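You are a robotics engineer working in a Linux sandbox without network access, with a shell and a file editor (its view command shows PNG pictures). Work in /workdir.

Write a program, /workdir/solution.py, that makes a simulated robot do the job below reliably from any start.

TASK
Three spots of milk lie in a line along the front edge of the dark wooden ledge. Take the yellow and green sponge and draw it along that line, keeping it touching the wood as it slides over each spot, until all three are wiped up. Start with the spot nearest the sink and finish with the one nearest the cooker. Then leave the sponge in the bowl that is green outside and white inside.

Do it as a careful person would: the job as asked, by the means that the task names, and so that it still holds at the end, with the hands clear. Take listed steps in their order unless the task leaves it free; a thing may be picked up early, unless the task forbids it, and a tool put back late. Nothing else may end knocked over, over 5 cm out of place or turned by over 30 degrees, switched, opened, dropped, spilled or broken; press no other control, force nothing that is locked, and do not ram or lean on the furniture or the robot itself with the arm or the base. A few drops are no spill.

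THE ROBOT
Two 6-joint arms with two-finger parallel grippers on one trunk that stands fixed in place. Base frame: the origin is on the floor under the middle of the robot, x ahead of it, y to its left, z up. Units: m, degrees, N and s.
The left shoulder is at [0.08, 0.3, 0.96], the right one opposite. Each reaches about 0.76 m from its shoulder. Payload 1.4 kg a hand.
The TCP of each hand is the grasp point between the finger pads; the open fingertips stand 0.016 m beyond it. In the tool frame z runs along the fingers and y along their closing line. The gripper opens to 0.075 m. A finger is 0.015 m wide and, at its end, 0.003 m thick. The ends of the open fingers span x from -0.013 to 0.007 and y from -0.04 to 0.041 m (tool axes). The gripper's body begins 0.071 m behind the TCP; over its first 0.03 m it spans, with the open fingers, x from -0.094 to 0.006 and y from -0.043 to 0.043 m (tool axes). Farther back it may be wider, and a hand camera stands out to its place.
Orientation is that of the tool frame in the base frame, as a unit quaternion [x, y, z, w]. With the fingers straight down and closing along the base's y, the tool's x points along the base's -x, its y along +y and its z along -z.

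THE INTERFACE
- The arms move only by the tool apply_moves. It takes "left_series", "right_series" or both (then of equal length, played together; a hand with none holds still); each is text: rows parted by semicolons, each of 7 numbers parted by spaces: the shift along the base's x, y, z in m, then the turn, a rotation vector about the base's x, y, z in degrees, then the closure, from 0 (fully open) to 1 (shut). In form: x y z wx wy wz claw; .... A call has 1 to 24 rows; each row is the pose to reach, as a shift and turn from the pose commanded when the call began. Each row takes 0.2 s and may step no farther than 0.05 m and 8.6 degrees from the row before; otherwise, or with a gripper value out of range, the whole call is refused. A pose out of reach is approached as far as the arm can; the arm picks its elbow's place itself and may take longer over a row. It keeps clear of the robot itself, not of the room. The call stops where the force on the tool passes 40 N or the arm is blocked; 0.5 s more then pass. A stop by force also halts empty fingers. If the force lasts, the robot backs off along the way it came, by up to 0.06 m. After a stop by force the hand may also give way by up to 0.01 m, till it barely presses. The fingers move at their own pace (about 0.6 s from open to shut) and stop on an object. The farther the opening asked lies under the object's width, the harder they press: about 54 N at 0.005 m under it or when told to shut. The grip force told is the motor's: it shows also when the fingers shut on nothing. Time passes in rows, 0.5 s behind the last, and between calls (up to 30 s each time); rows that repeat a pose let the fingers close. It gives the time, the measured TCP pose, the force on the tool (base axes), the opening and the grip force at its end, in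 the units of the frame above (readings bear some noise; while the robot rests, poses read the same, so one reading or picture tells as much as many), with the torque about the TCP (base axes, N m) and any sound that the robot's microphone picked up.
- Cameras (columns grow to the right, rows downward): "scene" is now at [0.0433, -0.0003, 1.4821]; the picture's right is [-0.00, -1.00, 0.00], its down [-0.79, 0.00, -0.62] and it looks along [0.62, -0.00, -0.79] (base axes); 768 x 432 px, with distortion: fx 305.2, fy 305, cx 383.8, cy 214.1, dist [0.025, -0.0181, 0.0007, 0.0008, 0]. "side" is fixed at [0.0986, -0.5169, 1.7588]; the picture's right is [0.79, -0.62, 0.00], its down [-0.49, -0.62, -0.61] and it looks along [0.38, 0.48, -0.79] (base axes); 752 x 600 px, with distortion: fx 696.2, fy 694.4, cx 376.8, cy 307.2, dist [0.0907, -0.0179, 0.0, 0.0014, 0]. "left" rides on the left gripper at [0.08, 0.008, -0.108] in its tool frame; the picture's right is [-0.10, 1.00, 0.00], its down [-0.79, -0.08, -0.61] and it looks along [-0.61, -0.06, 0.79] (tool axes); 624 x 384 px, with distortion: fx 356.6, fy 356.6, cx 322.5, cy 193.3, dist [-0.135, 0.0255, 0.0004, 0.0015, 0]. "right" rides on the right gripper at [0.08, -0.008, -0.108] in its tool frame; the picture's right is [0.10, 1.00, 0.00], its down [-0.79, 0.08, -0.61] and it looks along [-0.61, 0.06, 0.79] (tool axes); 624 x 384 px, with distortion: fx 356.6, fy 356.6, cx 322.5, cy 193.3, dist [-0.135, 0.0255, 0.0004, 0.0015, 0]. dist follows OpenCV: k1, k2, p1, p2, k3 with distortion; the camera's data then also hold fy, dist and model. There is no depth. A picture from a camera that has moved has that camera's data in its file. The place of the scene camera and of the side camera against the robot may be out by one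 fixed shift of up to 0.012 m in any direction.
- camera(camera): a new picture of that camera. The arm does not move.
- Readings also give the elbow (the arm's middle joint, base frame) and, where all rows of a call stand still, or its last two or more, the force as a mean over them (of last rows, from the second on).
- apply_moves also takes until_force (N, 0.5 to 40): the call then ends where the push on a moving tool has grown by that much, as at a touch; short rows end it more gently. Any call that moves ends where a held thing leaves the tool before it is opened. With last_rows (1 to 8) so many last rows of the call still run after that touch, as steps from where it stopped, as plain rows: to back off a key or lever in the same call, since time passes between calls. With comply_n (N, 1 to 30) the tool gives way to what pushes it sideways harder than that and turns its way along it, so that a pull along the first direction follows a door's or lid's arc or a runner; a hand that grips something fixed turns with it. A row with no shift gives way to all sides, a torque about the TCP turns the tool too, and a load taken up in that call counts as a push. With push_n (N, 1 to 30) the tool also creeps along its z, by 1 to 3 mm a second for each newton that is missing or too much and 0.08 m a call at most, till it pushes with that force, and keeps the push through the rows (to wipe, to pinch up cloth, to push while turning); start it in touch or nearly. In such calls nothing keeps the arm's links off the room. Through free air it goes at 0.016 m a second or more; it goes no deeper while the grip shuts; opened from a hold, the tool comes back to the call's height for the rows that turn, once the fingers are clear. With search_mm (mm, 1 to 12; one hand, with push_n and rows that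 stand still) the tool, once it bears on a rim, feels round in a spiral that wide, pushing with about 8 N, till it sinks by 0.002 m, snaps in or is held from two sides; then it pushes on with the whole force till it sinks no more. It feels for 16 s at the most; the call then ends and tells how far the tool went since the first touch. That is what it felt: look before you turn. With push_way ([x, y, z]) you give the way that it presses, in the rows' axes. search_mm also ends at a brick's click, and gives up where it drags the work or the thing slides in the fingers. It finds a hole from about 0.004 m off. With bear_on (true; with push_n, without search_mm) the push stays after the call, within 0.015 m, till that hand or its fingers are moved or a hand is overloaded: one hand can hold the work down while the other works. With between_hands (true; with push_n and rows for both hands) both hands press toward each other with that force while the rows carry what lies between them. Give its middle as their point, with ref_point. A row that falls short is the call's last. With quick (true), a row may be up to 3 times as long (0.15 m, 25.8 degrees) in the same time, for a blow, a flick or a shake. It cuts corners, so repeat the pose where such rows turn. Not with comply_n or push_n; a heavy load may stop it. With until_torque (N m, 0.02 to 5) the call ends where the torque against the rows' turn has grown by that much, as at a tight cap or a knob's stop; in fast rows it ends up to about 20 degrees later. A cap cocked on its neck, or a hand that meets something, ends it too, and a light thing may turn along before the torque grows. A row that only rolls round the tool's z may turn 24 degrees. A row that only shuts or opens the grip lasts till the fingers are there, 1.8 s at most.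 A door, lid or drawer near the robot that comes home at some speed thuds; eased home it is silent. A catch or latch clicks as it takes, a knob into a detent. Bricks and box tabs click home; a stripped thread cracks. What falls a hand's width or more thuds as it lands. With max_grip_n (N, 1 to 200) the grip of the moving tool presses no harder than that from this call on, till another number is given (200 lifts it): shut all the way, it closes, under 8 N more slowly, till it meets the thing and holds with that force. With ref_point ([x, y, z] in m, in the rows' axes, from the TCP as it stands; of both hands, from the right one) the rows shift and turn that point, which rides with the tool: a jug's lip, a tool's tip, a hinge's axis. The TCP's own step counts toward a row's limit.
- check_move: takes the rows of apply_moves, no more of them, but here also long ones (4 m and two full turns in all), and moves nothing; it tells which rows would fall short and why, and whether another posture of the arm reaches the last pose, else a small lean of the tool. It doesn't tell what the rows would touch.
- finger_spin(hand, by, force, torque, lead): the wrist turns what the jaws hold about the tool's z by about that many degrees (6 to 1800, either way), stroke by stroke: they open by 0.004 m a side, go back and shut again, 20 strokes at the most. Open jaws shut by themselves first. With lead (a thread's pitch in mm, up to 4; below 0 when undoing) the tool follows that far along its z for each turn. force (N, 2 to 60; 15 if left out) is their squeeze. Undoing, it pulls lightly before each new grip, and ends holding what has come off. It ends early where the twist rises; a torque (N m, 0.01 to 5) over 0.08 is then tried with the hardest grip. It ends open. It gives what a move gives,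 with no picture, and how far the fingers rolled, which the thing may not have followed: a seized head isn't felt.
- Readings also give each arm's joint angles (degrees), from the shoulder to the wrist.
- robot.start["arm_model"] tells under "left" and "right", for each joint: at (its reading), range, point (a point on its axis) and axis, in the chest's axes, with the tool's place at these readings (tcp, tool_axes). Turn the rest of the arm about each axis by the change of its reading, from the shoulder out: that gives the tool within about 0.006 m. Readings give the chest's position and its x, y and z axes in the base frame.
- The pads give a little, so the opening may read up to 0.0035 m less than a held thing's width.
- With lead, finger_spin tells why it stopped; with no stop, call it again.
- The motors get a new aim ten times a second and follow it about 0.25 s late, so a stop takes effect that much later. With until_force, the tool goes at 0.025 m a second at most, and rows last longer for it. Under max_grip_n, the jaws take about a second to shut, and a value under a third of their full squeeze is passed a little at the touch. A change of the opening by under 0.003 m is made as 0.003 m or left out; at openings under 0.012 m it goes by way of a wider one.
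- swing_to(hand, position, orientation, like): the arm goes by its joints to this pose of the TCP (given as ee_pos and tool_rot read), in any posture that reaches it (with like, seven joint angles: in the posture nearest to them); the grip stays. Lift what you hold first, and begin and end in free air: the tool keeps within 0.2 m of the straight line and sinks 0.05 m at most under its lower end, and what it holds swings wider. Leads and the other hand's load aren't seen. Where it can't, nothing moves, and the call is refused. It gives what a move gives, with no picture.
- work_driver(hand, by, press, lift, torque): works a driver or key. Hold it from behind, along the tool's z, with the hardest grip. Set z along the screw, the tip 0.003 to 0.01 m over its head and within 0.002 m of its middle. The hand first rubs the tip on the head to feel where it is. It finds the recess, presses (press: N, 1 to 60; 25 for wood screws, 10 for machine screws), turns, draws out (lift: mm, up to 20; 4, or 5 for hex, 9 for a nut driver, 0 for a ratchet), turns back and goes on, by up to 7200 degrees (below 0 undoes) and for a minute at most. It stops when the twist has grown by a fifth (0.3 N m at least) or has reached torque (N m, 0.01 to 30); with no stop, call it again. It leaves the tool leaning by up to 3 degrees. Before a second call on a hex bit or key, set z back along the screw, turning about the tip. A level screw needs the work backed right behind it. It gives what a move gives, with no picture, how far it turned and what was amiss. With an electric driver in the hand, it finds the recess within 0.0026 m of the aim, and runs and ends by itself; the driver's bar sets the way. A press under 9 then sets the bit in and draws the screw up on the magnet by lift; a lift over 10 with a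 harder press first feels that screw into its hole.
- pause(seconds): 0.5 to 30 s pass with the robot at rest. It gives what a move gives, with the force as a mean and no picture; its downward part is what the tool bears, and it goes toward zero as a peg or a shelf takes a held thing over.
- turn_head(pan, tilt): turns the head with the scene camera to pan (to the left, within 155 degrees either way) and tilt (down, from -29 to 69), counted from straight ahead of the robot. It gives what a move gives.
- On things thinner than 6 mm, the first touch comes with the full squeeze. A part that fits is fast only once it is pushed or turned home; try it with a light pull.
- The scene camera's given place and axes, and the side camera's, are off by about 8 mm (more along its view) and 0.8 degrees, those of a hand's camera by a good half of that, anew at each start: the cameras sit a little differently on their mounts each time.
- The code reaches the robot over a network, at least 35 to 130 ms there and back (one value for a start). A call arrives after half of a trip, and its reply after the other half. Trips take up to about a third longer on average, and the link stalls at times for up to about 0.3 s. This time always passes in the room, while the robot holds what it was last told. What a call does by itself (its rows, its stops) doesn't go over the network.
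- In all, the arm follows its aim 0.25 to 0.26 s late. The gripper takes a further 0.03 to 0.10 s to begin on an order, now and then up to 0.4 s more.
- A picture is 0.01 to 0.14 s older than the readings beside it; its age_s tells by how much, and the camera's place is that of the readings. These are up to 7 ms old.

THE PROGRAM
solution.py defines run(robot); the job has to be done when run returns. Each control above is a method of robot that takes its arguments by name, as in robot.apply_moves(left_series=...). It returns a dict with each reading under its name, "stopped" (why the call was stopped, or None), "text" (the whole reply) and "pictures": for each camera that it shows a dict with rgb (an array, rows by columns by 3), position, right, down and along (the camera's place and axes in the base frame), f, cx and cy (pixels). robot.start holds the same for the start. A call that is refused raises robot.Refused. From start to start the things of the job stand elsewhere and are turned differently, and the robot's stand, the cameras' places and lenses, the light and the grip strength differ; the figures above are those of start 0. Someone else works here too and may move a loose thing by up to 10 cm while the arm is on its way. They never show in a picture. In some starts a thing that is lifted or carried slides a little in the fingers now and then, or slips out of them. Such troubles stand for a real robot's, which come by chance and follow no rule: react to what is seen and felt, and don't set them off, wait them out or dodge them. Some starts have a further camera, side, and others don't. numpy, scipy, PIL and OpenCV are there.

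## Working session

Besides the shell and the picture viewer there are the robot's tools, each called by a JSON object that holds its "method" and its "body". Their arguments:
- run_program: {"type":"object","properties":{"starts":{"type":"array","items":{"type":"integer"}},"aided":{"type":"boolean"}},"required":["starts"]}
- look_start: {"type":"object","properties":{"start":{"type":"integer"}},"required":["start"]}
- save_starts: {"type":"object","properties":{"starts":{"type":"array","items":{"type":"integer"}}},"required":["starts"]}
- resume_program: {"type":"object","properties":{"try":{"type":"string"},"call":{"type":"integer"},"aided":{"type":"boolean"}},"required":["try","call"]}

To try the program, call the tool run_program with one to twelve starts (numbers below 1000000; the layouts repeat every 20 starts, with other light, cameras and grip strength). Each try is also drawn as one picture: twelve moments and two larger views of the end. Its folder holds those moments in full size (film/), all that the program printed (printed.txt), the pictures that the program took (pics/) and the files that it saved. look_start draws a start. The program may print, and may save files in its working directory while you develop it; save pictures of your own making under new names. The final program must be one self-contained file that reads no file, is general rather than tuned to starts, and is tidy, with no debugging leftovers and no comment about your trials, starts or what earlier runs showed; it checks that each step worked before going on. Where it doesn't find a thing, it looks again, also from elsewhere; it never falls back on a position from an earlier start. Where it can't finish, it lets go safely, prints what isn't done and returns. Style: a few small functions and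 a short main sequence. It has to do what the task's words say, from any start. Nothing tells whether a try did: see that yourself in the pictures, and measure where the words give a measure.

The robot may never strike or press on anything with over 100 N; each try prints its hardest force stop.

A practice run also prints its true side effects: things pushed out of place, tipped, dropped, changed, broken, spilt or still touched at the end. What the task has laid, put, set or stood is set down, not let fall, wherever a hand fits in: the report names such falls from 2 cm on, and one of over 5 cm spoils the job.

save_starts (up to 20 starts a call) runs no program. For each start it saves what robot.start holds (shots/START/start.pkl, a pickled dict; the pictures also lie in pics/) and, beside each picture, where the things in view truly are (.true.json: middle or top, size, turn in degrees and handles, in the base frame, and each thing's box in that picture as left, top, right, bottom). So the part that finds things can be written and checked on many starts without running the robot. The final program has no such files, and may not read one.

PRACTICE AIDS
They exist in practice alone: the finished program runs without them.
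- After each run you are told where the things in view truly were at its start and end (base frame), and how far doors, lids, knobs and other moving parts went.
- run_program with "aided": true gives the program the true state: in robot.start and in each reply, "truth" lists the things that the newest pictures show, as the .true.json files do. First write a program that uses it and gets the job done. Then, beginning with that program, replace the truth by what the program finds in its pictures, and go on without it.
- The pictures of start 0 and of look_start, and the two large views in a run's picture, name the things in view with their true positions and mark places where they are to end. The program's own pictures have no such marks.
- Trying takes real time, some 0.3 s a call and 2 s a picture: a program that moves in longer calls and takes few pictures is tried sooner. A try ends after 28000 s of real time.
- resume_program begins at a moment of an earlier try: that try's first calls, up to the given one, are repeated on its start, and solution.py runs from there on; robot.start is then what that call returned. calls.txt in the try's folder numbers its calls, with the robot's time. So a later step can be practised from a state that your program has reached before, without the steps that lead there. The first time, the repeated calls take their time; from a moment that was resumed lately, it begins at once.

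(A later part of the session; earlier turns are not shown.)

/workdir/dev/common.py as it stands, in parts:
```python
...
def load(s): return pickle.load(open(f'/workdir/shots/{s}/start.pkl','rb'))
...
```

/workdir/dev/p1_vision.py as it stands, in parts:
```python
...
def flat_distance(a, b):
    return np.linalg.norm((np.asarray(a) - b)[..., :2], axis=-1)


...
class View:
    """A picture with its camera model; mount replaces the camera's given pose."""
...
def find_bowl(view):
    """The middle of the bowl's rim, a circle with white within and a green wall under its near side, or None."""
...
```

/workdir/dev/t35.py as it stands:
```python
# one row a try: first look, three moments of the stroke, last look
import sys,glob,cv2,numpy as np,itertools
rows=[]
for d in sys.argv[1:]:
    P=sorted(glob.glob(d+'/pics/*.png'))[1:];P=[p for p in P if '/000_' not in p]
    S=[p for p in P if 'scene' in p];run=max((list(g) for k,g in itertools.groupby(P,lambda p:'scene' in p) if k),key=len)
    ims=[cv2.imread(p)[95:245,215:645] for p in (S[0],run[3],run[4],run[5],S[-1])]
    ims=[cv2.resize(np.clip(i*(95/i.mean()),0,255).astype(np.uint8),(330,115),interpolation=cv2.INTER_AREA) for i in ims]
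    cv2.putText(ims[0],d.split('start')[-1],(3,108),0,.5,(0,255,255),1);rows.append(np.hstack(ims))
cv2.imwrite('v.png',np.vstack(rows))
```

{"method": "run_program", "body": {"starts": [1030,1031,1032,1033,1034,1035,1036,1037,1038,1039]}}

```text
start 1030: the program ran to its end; ended at 151 s after 113 calls; force stops 0; side effects: none; picture: runs/054_start1030/film.png
truly, at the start (base frame, m): sponge middle [0.495, -0.034, 0.926]; cereal bowl middle [0.668, -0.113, 0.944], turned -10.0 degrees
truly, at the end (base frame, m): sponge middle [0.673, -0.113, 0.951]; cereal bowl middle [0.667, -0.113, 0.944], turned -7.0 degrees
truly, parts that move: salt canister spout turns from 0 (shut) to 60 (open) degrees: -0 at the start, -0 to -0 on the way, -0 at the end; seasoning jar flip lid turns from 0 (shut) to 150 (open) degrees: -0 at the start, -0 to -0 on the way, -0 at the end

start 1031: the program ran to its end; ended at 167 s after 120 calls; force stops 0; side effects: none; picture: runs/054_start1031/film.png
truly, at the start (base frame, m): sponge middle [0.539, -0.12, 0.926]; cereal bowl middle [0.548, -0.305, 0.944], turned 158.0 degrees; spinach leaf middle [0.746, 0.272, 0.918], turned -69.0 degrees; seasoning jar middle [0.693, 0.088, 0.973], turned -20.0 degrees
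truly, at the end (base frame, m): sponge middle [0.549, -0.308, 0.951]; cereal bowl middle [0.548, -0.305, 0.944], turned 158.0 degrees
truly, parts that move: seasoning jar flip lid turns from 0 (shut) to 150 (open) degrees: -0 at the start, -0 to -0 on the way, -0 at the end; salt canister spout turns from 0 (shut) to 60 (open) degrees: -0 at the start, -0 to -0 on the way, -0 at the end

start 1032: the program ran to its end; ended at 184 s after 129 calls; force stops 0; side effects: none; picture: runs/054_start1032/film.png
truly, at the start (base frame, m): sponge middle [0.576, -0.088, 0.926]; cereal bowl middle [0.582, -0.279, 0.944], turned -4.0 degrees; seasoning jar middle [0.693, 0.138, 0.973], turned -20.0 degrees; spinach leaf middle [0.746, 0.322, 0.918], turned -69.0 degrees; seasoning jar flip lid middle [0.693, 0.138, 1.04], turned to -0.0 degrees (shut 0.0, open 150.0)
truly, at the end (base frame, m): sponge middle [0.585, -0.282, 0.951]; cereal bowl middle [0.582, -0.279, 0.944], turned -4.0 degrees
truly, parts that move: seasoning jar flip lid turns from 0 (shut) to 150 (open) degrees: -0 at the start, -0 to -0 on the way, -0 at the end; salt canister spout turns from 0 (shut) to 60 (open) degrees: -0 at the start, -0 to -0 on the way, -0 at the end

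start 1033: the program ran to its end; ended at 175 s after 127 calls; force stops 0; side effects: none; picture: runs/054_start1033/film.png
truly, at the start (base frame, m): sponge middle [0.51, -0.079, 0.926]; cereal bowl middle [0.592, -0.261, 0.944], turned 115.0 degrees; seasoning jar middle [0.693, 0.138, 0.973], turned -20.0 degrees; spinach leaf middle [0.746, 0.322, 0.918], turned -69.0 degrees; seasoning jar flip lid middle [0.693, 0.138, 1.04], turned to -0.0 degrees (shut 0.0, open 150.0)
truly, at the end (base frame, m): sponge middle [0.657, -0.246, 0.951]; cereal bowl middle [0.651, -0.243, 0.944], turned 112.0 degrees
truly, parts that move: seasoning jar flip lid turns from 0 (shut) to 150 (open) degrees: -0 at the start, -0 to -0 on the way, -0 at the end; salt canister spout turns from 0 (shut) to 60 (open) degrees: -0 at the start, -0 to -0 on the way, -0 at the end

start 1034: the program ran to its end; ended at 140 s after 99 calls; force stops 0; side effects: none; picture: runs/054_start1034/film.png
truly, at the start (base frame, m): sponge middle [0.476, -0.049, 0.926]; cereal bowl middle [0.52, -0.22, 0.944], turned -124.0 degrees; seasoning jar middle [0.693, 0.138, 0.973], turned -20.0 degrees; spinach leaf middle [0.746, 0.322, 0.918], turned -69.0 degrees; seasoning jar flip lid middle [0.693, 0.138, 1.04], turned to -0.0 degrees (shut 0.0, open 150.0)
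truly, at the end (base frame, m): sponge middle [0.521, -0.219, 0.951]; cereal bowl middle [0.52, -0.22, 0.944], turned -124.0 degrees
truly, parts that move: seasoning jar flip lid turns from 0 (shut) to 150 (open) degrees: -0 at the start, -0 to -0 on the way, -0 at the end; salt canister spout turns from 0 (shut) to 60 (open) degrees: -0 at the start, -0 to -0 on the way, -0 at the end

start 1035: the program ran to its end; ended at 209 s after 147 calls; force stops 0; side effects: none; picture: runs/054_start1035/film.png
truly, at the start (base frame, m): sponge middle [0.517, 0.015, 0.926]; cereal bowl middle [0.59, -0.181, 0.944], turned 86.0 degrees; seasoning jar middle [0.693, 0.238, 0.973], turned -20.0 degrees; seasoning jar flip lid middle [0.693, 0.238, 1.04], turned to -0.0 degrees (shut 0.0, open 150.0); spinach leaf middle [0.722, -0.417, 0.979], turned 10.0 degrees
truly, at the end (base frame, m): sponge middle [0.593, -0.184, 0.951]; cereal bowl middle [0.59, -0.181, 0.944], turned 86.0 degrees; spinach leaf middle [0.722, -0.417, 0.979], turned 10.0 degrees; spinach leaf middle [0.729, -0.43, 0.98], turned -169.0 degrees
truly, parts that move: seasoning jar flip lid turns from 0 (shut) to 150 (open) degrees: -0 at the start, -0 to -0 on the way, -0 at the end; salt canister spout turns from 0 (shut) to 60 (open) degrees: -0 at the start, -0 to -0 on the way, -0 at the end
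Setback: the sponge is too far for this grip

start 1036: the program ran to its end; ended at 194 s after 140 calls; force stops 0; side effects: none; picture: runs/054_start1036/film.png
truly, at the start (base frame, m): sponge middle [0.486, -0.133, 0.926]; cereal bowl middle [0.665, -0.276, 0.944], turned -81.0 degrees
truly, at the end (base frame, m): sponge middle [0.67, -0.278, 0.951]; cereal bowl middle [0.665, -0.276, 0.944], turned -81.0 degrees
truly, parts that move: salt canister spout turns from 0 (shut) to 60 (open) degrees: -0 at the start, -0 to -0 on the way, -0 at the end; seasoning jar flip lid turns from 0 (shut) to 150 (open) degrees: -0 at the start, -0 to -0 on the way, -0 at the end; egg carton lid turns from 0 (shut) to 165 (open) degrees: 6.9 at the start, 6.9 to 6.9 on the way, 6.9 at the end
Setback: the sponge is too far for this grip

start 1037: the program ran to its end; ended at 144 s after 106 calls; force stops 0; side effects: none; picture: runs/054_start1037/film.png
truly, at the start (base frame, m): sponge middle [0.439, -0.096, 0.926]; cereal bowl middle [0.456, -0.24, 0.944], turned 71.0 degrees; spinach leaf middle [0.722, -0.517, 0.979], turned 10.0 degrees; spinach leaf middle [0.729, -0.53, 0.98], turned -169.0 degrees; spinach leaf middle [0.739, -0.49, 0.971], turned -47.0 degrees; spinach leaf middle [0.743, -0.479, 0.977], turned -42.0 degrees; spinach leaf middle [0.73, -0.562, 0.974], turned -140.0 degrees; spinach leaf middle [0.767, -0.458, 0.973], turned 107.0 degrees; spinach leaf middle [0.768, -0.465, 0.975], turned 104.0 degrees; spinach leaf middle [0.742, -0.574, 0.967], turned -154.0 degrees; spinach leaf middle [0.779, -0.514, 0.971], turned -22.0 degrees; spinach leaf middle [0.754, -0.59, 0.972], turned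 -126.0 degrees; frying pan middle [0.724, -0.547, 0.979], turned -78.0 degrees; spinach leaf middle [0.762, -0.586, 0.973], turned -133.0 degrees; seasoning jar middle [0.693, 0.138, 0.973], turned -20.0 degrees; spinach leaf middle [0.786, -0.532, 0.98], turned -57.0 degrees
truly, at the end (base frame, m): sponge middle [0.453, -0.24, 0.951]; cereal bowl middle [0.456, -0.24, 0.944], turned 71.0 degrees
truly, parts that move: seasoning jar flip lid turns from 0 (shut) to 150 (open) degrees: -0 at the start, -0 to -0 on the way, -0 at the end; salt canister spout turns from 0 (shut) to 60 (open) degrees: -0 at the start, -0 to -0 on the way, -0 at the end

start 1038: the program ran to its end; ended at 178 s after 125 calls; force stops 0; side effects: none; picture: runs/054_start1038/film.png
truly, at the start (base frame, m): sponge middle [0.51, -0.151, 0.926]; cereal bowl middle [0.678, -0.261, 0.944], turned 82.0 degrees
truly, at the end (base frame, m): sponge middle [0.683, -0.261, 0.951]; cereal bowl middle [0.678, -0.261, 0.944], turned 82.0 degrees
truly, parts that move: salt canister spout turns from 0 (shut) to 60 (open) degrees: -0 at the start, -0 to -0 on the way, -0 at the end; seasoning jar flip lid turns from 0 (shut) to 150 (open) degrees: -0 at the start, -0 to -0 on the way, -0 at the end

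start 1039: the program ran to its end; ended at 161 s after 119 calls; force stops 0; side effects: none; picture: runs/054_start1039/film.png
truly, at the start (base frame, m): sponge middle [0.525, -0.074, 0.926]; cereal bowl middle [0.543, -0.27, 0.944], turned 170.0 degrees; seasoning jar middle [0.693, 0.138, 0.973], turned -20.0 degrees; spinach leaf middle [0.746, 0.322, 0.918], turned -69.0 degrees; seasoning jar flip lid middle [0.693, 0.138, 1.04], turned to -0.0 degrees (shut 0.0, open 150.0)
truly, at the end (base frame, m): sponge middle [0.542, -0.271, 0.95]; cereal bowl middle [0.543, -0.27, 0.944], turned 170.0 degrees
truly, parts that move: seasoning jar flip lid turns from 0 (shut) to 150 (open) degrees: -0 at the start, -0 to -0 on the way, -0 at the end; salt canister spout turns from 0 (shut) to 60 (open) degrees: -0 at the start, -0 to -0 on the way, -0 at the end
```

```bash
cd /workdir/dev; python t35.py ../runs/054_*; cat > t60.py <<'E'
# strokes a try: runs of five or more head pictures in a row
import sys,glob,itertools
for d in sys.argv[1:]:
    P=[p for p in sorted(glob.glob(d+'/pics/*.png')) if '/000_' not in p]
    print(d.split('start')[-1],sum(len(list(g))>=5 for k,g in itertools.groupby(P,lambda p:'scene' in p) if k),end=' | ')
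E
python t60.py ../runs/054_*
```

```text
1030 1 | 1031 1 | 1032 1 | 1033 1 | 1034 1 | 1035 1 | 1036 1 | 1037 1 | 1038 1 | 1039 1 | 
```

View /workdir/dev/v.png

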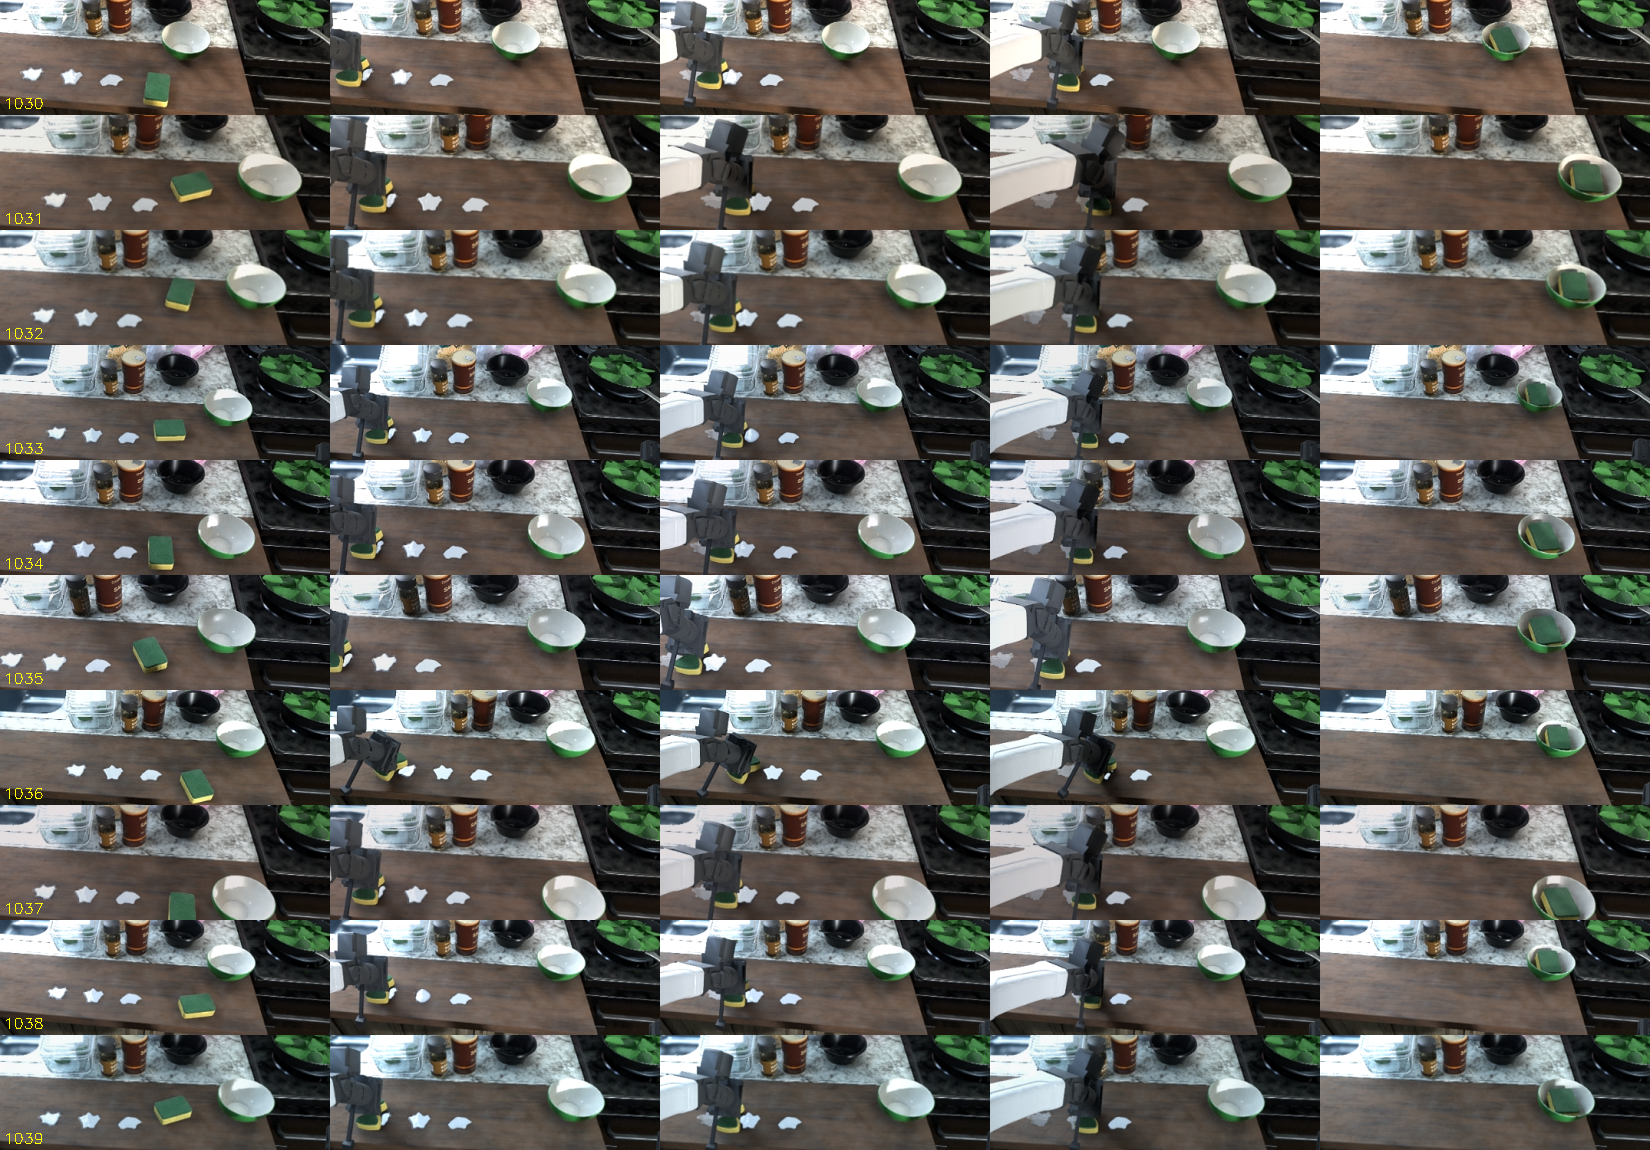

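{"method": "run_program", "body": {"starts": [1040,1041,1042,1043,1044,1045,1046,1047,1048,1049]}}

```text
start 1040: the program ran to its end; ended at 174 s after 127 calls; force stops 0; side effects: none; picture: runs/055_start1040/film.png
truly, at the start (base frame, m): sponge middle [0.447, -0.117, 0.926]; cereal bowl middle [0.54, -0.319, 0.944], turned 118.0 degrees; spinach leaf middle [0.746, 0.272, 0.918], turned -69.0 degrees; seasoning jar middle [0.693, 0.088, 0.973], turned -20.0 degrees
truly, at the end (base frame, m): sponge middle [0.54, -0.32, 0.95]; cereal bowl middle [0.54, -0.319, 0.944], turned 118.0 degrees
truly, parts that move: seasoning jar flip lid turns from 0 (shut) to 150 (open) degrees: -0 at the start, -0 to -0 on the way, -0 at the end; salt canister spout turns from 0 (shut) to 60 (open) degrees: -0 at the start, -0 to -0 on the way, -0 at the end

start 1041: the program ran to its end; ended at 188 s after 130 calls; force stops 0; side effects: none; picture: runs/055_start1041/film.png
truly, at the start (base frame, m): sponge middle [0.559, -0.03, 0.926]; cereal bowl middle [0.51, -0.236, 0.944], turned -1.0 degrees; seasoning jar middle [0.693, 0.188, 0.973], turned -20.0 degrees; seasoning jar flip lid middle [0.693, 0.188, 1.04], turned to -0.0 degrees (shut 0.0, open 150.0); spinach leaf middle [0.746, 0.372, 0.918], turned -69.0 degrees
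truly, at the end (base frame, m): sponge middle [0.51, -0.238, 0.95]; cereal bowl middle [0.51, -0.236, 0.944], turned -1.0 degrees; spinach leaf middle [0.722, -0.467, 0.979], turned 10.0 degrees
truly, parts that move: seasoning jar flip lid turns from 0 (shut) to 150 (open) degrees: -0 at the start, -0 to -0 on the way, -0 at the end; salt canister spout turns from 0 (shut) to 60 (open) degrees: -0 at the start, -0 to -0 on the way, -0 at the end
Setback: the sponge is too far for this grip

start 1042: the program ran to its end; ended at 143 s after 105 calls; force stops 0; side effects: none; picture: runs/055_start1042/film.png
truly, at the start (base frame, m): sponge middle [0.441, -0.038, 0.926]; cereal bowl middle [0.497, -0.203, 0.944], turned 104.0 degrees; seasoning jar middle [0.693, 0.188, 0.973], turned -20.0 degrees; seasoning jar flip lid middle [0.693, 0.188, 1.04], turned to -0.0 degrees (shut 0.0, open 150.0); spinach leaf middle [0.746, 0.372, 0.918], turned -69.0 degrees
truly, at the end (base frame, m): sponge middle [0.572, -0.168, 0.951]; cereal bowl middle [0.567, -0.166, 0.944], turned 105.0 degrees
truly, parts that move: seasoning jar flip lid turns from 0 (shut) to 150 (open) degrees: -0 at the start, -0 to -0 on the way, -0 at the end; salt canister spout turns from 0 (shut) to 60 (open) degrees: -0 at the start, -0 to -0 on the way, -0 at the end

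start 1043: the program ran to its end; ended at 137 s after 100 calls; force stops 0; side effects: none; picture: runs/055_start1043/film.png
truly, at the start (base frame, m): sponge middle [0.533, 0.037, 0.926]; cereal bowl middle [0.456, -0.15, 0.944], turned 68.0 degrees; spinach leaf middle [0.672, -0.467, 0.979], turned 10.0 degrees; spinach leaf middle [0.679, -0.48, 0.98], turned -169.0 degrees; spinach leaf middle [0.689, -0.44, 0.971], turned -47.0 degrees; spinach leaf middle [0.693, -0.429, 0.977], turned -42.0 degrees; spinach leaf middle [0.68, -0.512, 0.974], turned -140.0 degrees; spinach leaf middle [0.692, -0.524, 0.967], turned -154.0 degrees; spinach leaf middle [0.717, -0.408, 0.973], turned 107.0 degrees; spinach leaf middle [0.718, -0.415, 0.975], turned 104.0 degrees; spinach leaf middle [0.704, -0.54, 0.972], turned -126.0 degrees; frying pan middle [0.674, -0.497, 0.979], turned -78.0 degrees; spinach leaf middle [0.712, -0.536, 0.973], turned -133.0 degrees; spinach leaf middle [0.729, -0.464, 0.971], turned -22.0 degrees; spinach leaf middle [0.736, -0.497, 0.982], turned 121.0 degrees; spinach leaf middle [0.736, -0.482, 0.98], turned -57.0 degrees
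truly, at the end (base frame, m): sponge middle [0.54, -0.171, 0.951]; cereal bowl middle [0.536, -0.169, 0.944], turned 67.0 degrees; spinach leaf middle [0.672, -0.467, 0.979], turned 10.0 degrees; spinach leaf middle [0.679, -0.48, 0.98], turned -169.0 degrees; spinach leaf middle [0.689, -0.44, 0.971], turned -47.0 degrees; spinach leaf middle [0.68, -0.512, 0.974], turned -140.0 degrees; spinach leaf middle [0.693, -0.429, 0.977], turned -42.0 degrees; spinach leaf middle [0.717, -0.408, 0.973], turned 107.0 degrees; spinach leaf middle [0.718, -0.415, 0.975], turned 104.0 degrees
truly, parts that move: seasoning jar flip lid turns from 0 (shut) to 150 (open) degrees: -0 at the start, -0 to -0 on the way, -0 at the end; salt canister spout turns from 0 (shut) to 60 (open) degrees: -0 at the start, -0 to -0 on the way, -0 at the end; egg carton lid turns from 0 (shut) to 165 (open) degrees: 6.9 at the start, 6.9 to 6.9 on the way, 6.9 at the end

start 1044: the program ran to its end; ended at 168 s after 121 calls; force stops 0; side effects: none; picture: runs/055_start1044/film.png
truly, at the start (base frame, m): sponge middle [0.631, -0.108, 0.926]; cereal bowl middle [0.619, -0.294, 0.944], turned 89.0 degrees
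truly, at the end (base frame, m): sponge middle [0.626, -0.295, 0.951]; cereal bowl middle [0.619, -0.294, 0.944], turned 89.0 degrees
truly, parts that move: salt canister spout turns from 0 (shut) to 60 (open) degrees: -0 at the start, -0 to -0 on the way, -0 at the end; seasoning jar flip lid turns from 0 (shut) to 150 (open) degrees: -0 at the start, -0 to -0 on the way, -0 at the end

start 1045: the program ran to its end; ended at 144 s after 104 calls; force stops 0; side effects: none; picture: runs/055_start1045/film.png
truly, at the start (base frame, m): sponge middle [0.503, -0.057, 0.926]; cereal bowl middle [0.52, -0.212, 0.944], turned 11.0 degrees; seasoning jar middle [0.693, 0.138, 0.973], turned -20.0 degrees; spinach leaf middle [0.746, 0.322, 0.918], turned -69.0 degrees; seasoning jar flip lid middle [0.693, 0.138, 1.04], turned to -0.0 degrees (shut 0.0, open 150.0)
truly, at the end (base frame, m): sponge middle [0.522, -0.215, 0.951]; cereal bowl middle [0.52, -0.212, 0.944], turned 11.0 degrees
truly, parts that move: seasoning jar flip lid turns from 0 (shut) to 150 (open) degrees: -0 at the start, -0 to -0 on the way, -0 at the end; salt canister spout turns from 0 (shut) to 60 (open) degrees: -0 at the start, -0 to -0 on the way, -0 at the end

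start 1046: the program ran to its end; ended at 174 s after 129 calls; force stops 0; side effects: none; picture: runs/055_start1046/film.png
truly, at the start (base frame, m): sponge middle [0.5, -0.06, 0.926]; cereal bowl middle [0.462, -0.235, 0.944], turned 171.0 degrees; spinach leaf middle [0.722, -0.517, 0.979], turned 10.0 degrees; spinach leaf middle [0.739, -0.49, 0.971], turned -47.0 degrees; spinach leaf middle [0.729, -0.53, 0.98], turned -169.0 degrees; spinach leaf middle [0.743, -0.479, 0.977], turned -42.0 degrees; spinach leaf middle [0.73, -0.562, 0.974], turned -140.0 degrees; spinach leaf middle [0.767, -0.458, 0.973], turned 107.0 degrees; spinach leaf middle [0.768, -0.465, 0.975], turned 104.0 degrees; spinach leaf middle [0.742, -0.574, 0.967], turned -154.0 degrees; spinach leaf middle [0.779, -0.514, 0.971], turned -22.0 degrees; spinach leaf middle [0.754, -0.59, 0.972], turned -126.0 degrees; frying pan middle [0.724, -0.547, 0.979], turned -78.0 degrees; seasoning jar middle [0.693, 0.138, 0.973], turned -20.0 degrees; spinach leaf middle [0.762, -0.586, 0.973], turned -133.0 degrees; spinach leaf middle [0.786, -0.532, 0.98], turned -57.0 degrees
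truly, at the end (base frame, m): sponge middle [0.519, -0.251, 0.951]; cereal bowl middle [0.52, -0.248, 0.944], turned 171.0 degrees
truly, parts that move: seasoning jar flip lid turns from 0 (shut) to 150 (open) degrees: -0 at the start, -0 to -0 on the way, -0 at the end; salt canister spout turns from 0 (shut) to 60 (open) degrees: -0 at the start, -0 to -0 on the way, -0 at the end

start 1047: the program ran to its end; ended at 179 s after 121 calls; force stops 0; side effects: none; picture: runs/055_start1047/film.png
truly, at the start (base frame, m): sponge middle [0.579, 0.012, 0.926]; cereal bowl middle [0.572, -0.18, 0.944], turned -32.0 degrees; seasoning jar middle [0.693, 0.188, 0.973], turned -20.0 degrees; seasoning jar flip lid middle [0.693, 0.188, 1.04], turned to -0.0 degrees (shut 0.0, open 150.0); spinach leaf middle [0.746, 0.372, 0.918], turned -69.0 degrees
truly, at the end (base frame, m): sponge middle [0.572, -0.178, 0.95]; cereal bowl middle [0.572, -0.18, 0.944], turned -32.0 degrees; spinach leaf middle [0.722, -0.467, 0.979], turned 10.0 degrees
truly, parts that move: seasoning jar flip lid turns from 0 (shut) to 150 (open) degrees: -0 at the start, -0 to -0 on the way, -0 at the end; salt canister spout turns from 0 (shut) to 60 (open) degrees: -0 at the start, -0 to -0 on the way, -0 at the end

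start 1048: the program ran to its end; ended at 187 s after 132 calls; force stops 0; side effects: none; picture: runs/055_start1048/film.png
truly, at the start (base frame, m): sponge middle [0.517, -0.097, 0.926]; cereal bowl middle [0.65, -0.242, 0.944], turned 71.0 degrees
truly, at the end (base frame, m): sponge middle [0.655, -0.245, 0.951]; cereal bowl middle [0.65, -0.242, 0.944], turned 71.0 degrees
truly, parts that move: salt canister spout turns from 0 (shut) to 60 (open) degrees: -0 at the start, -0 to -0 on the way, -0 at the end; seasoning jar flip lid turns from 0 (shut) to 150 (open) degrees: -0 at the start, -0 to -0 on the way, -0 at the end

start 1049: the program ran to its end; ended at 141 s after 105 calls; force stops 0; side effects: none; picture: runs/055_start1049/film.png
truly, at the start (base frame, m): sponge middle [0.473, -0.028, 0.926]; cereal bowl middle [0.516, -0.178, 0.944], turned -88.0 degrees; seasoning jar middle [0.693, 0.188, 0.973], turned -20.0 degrees; seasoning jar flip lid middle [0.693, 0.188, 1.04], turned to -0.0 degrees (shut 0.0, open 150.0); spinach leaf middle [0.746, 0.372, 0.918], turned -69.0 degrees
truly, at the end (base frame, m): sponge middle [0.516, -0.176, 0.95]; cereal bowl middle [0.516, -0.178, 0.944], turned -88.0 degrees
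truly, parts that move: seasoning jar flip lid turns from 0 (shut) to 150 (open) degrees: -0 at the start, -0 to -0 on the way, -0 at the end; salt canister spout turns from 0 (shut) to 60 (open) degrees: -0 at the start, -0 to -0 on the way, -0 at the end
```

```bash
cd /workdir/dev; python t35.py ../runs/055_*; python t60.py ../runs/055_*; md5sum ../solution.py
```

```text
1040 1 | 1041 1 | 1042 1 | 1043 1 | 1044 1 | 1045 1 | 1046 1 | 1047 1 | 1048 1 | 1049 1 | dc9725bd92be866d713b5bea7dc1973a  ../solution.py
```

View /workdir/dev/v.png

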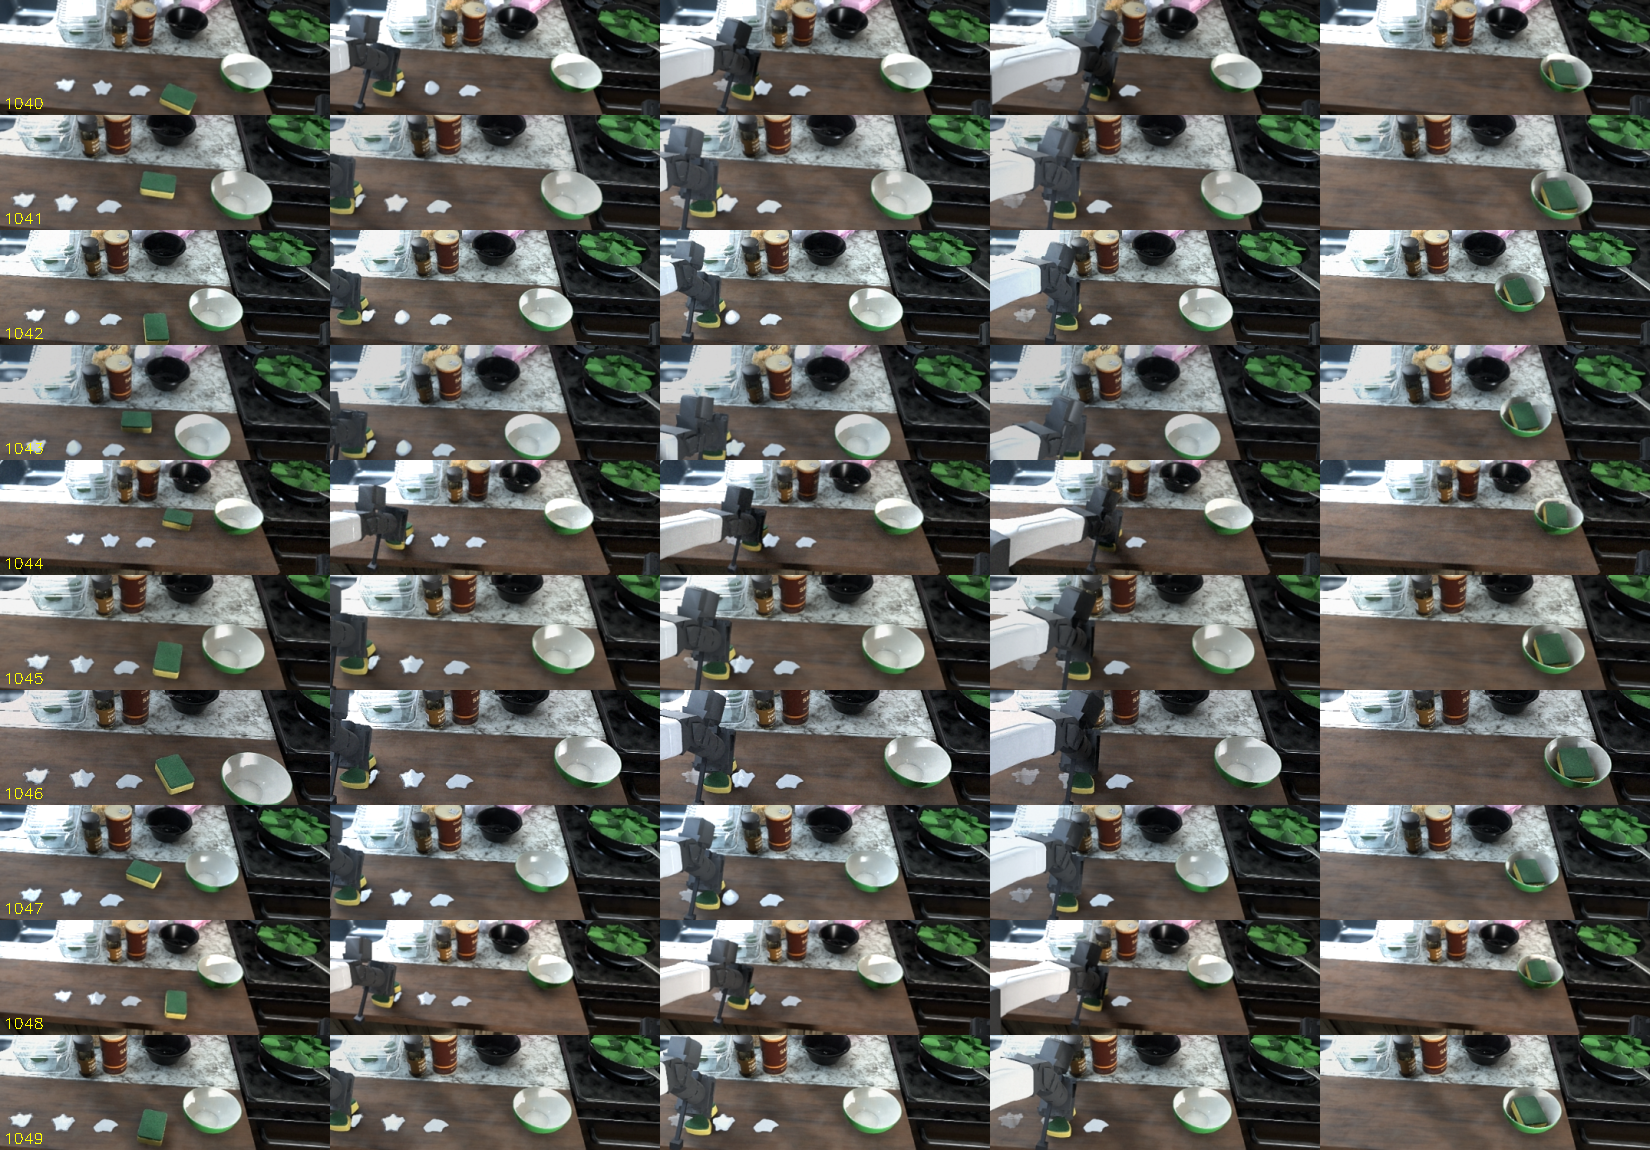

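```bash
cd /workdir/dev; cat > t61.py <<'E'
import sys,glob,json,cv2,numpy as np
sys.path.insert(0,'/workdir');from solution import *
rows=[]
for d in sys.argv[1:]:
    P=[p for p in sorted(glob.glob(d+'/pics/*_scene.png')) if '/000_' not in p];last=None
    for p in P:
        j=json.load(open(p[:-3]+'json'));j['rgb']=cv2.imread(p)[...,::-1]
        b=find_bowl(View(j))
        if b is None: continue
        if last is not None and flat_distance(b,last[0])>0.04:
            print(d[-4:],last[1][-13:],p[-13:],last[0].round(3),b.round(3));rows.append(np.vstack([cv2.resize(cv2.imread(q)[40:400,130:768],(400,226)) for q in (last[1],p)]));break
        last=b,p
cv2.imwrite('v2.png',np.hstack(rows))
E
python t61.py ../runs/054_start1033 ../runs/055_start104[236]
```

```text
1033 016_scene.png 043_scene.png [ 0.597 -0.267  0.978] [ 0.659 -0.248  0.978]
1042 084_scene.png 106_scene.png [ 0.514 -0.198  0.978] [ 0.584 -0.159  0.978]
1043 079_scene.png 101_scene.png [ 0.464 -0.16   0.978] [ 0.551 -0.176  0.978]
1046 016_scene.png 023_scene.png [ 0.477 -0.245  0.978] [ 0.533 -0.258  0.978]
```

View /workdir/dev/v2.png

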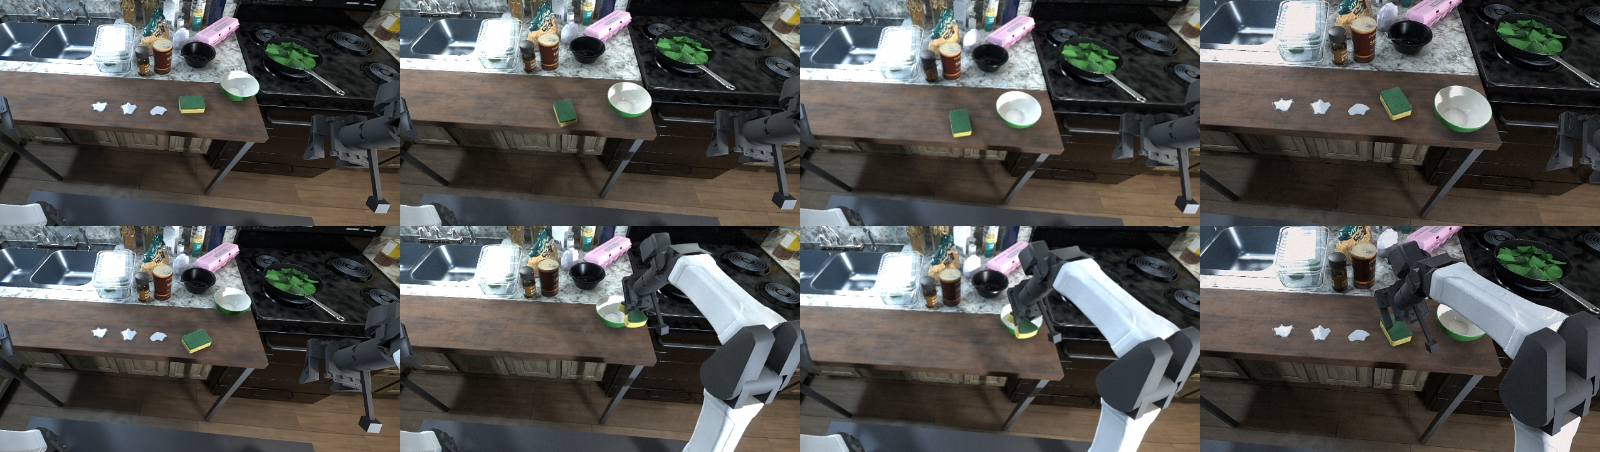

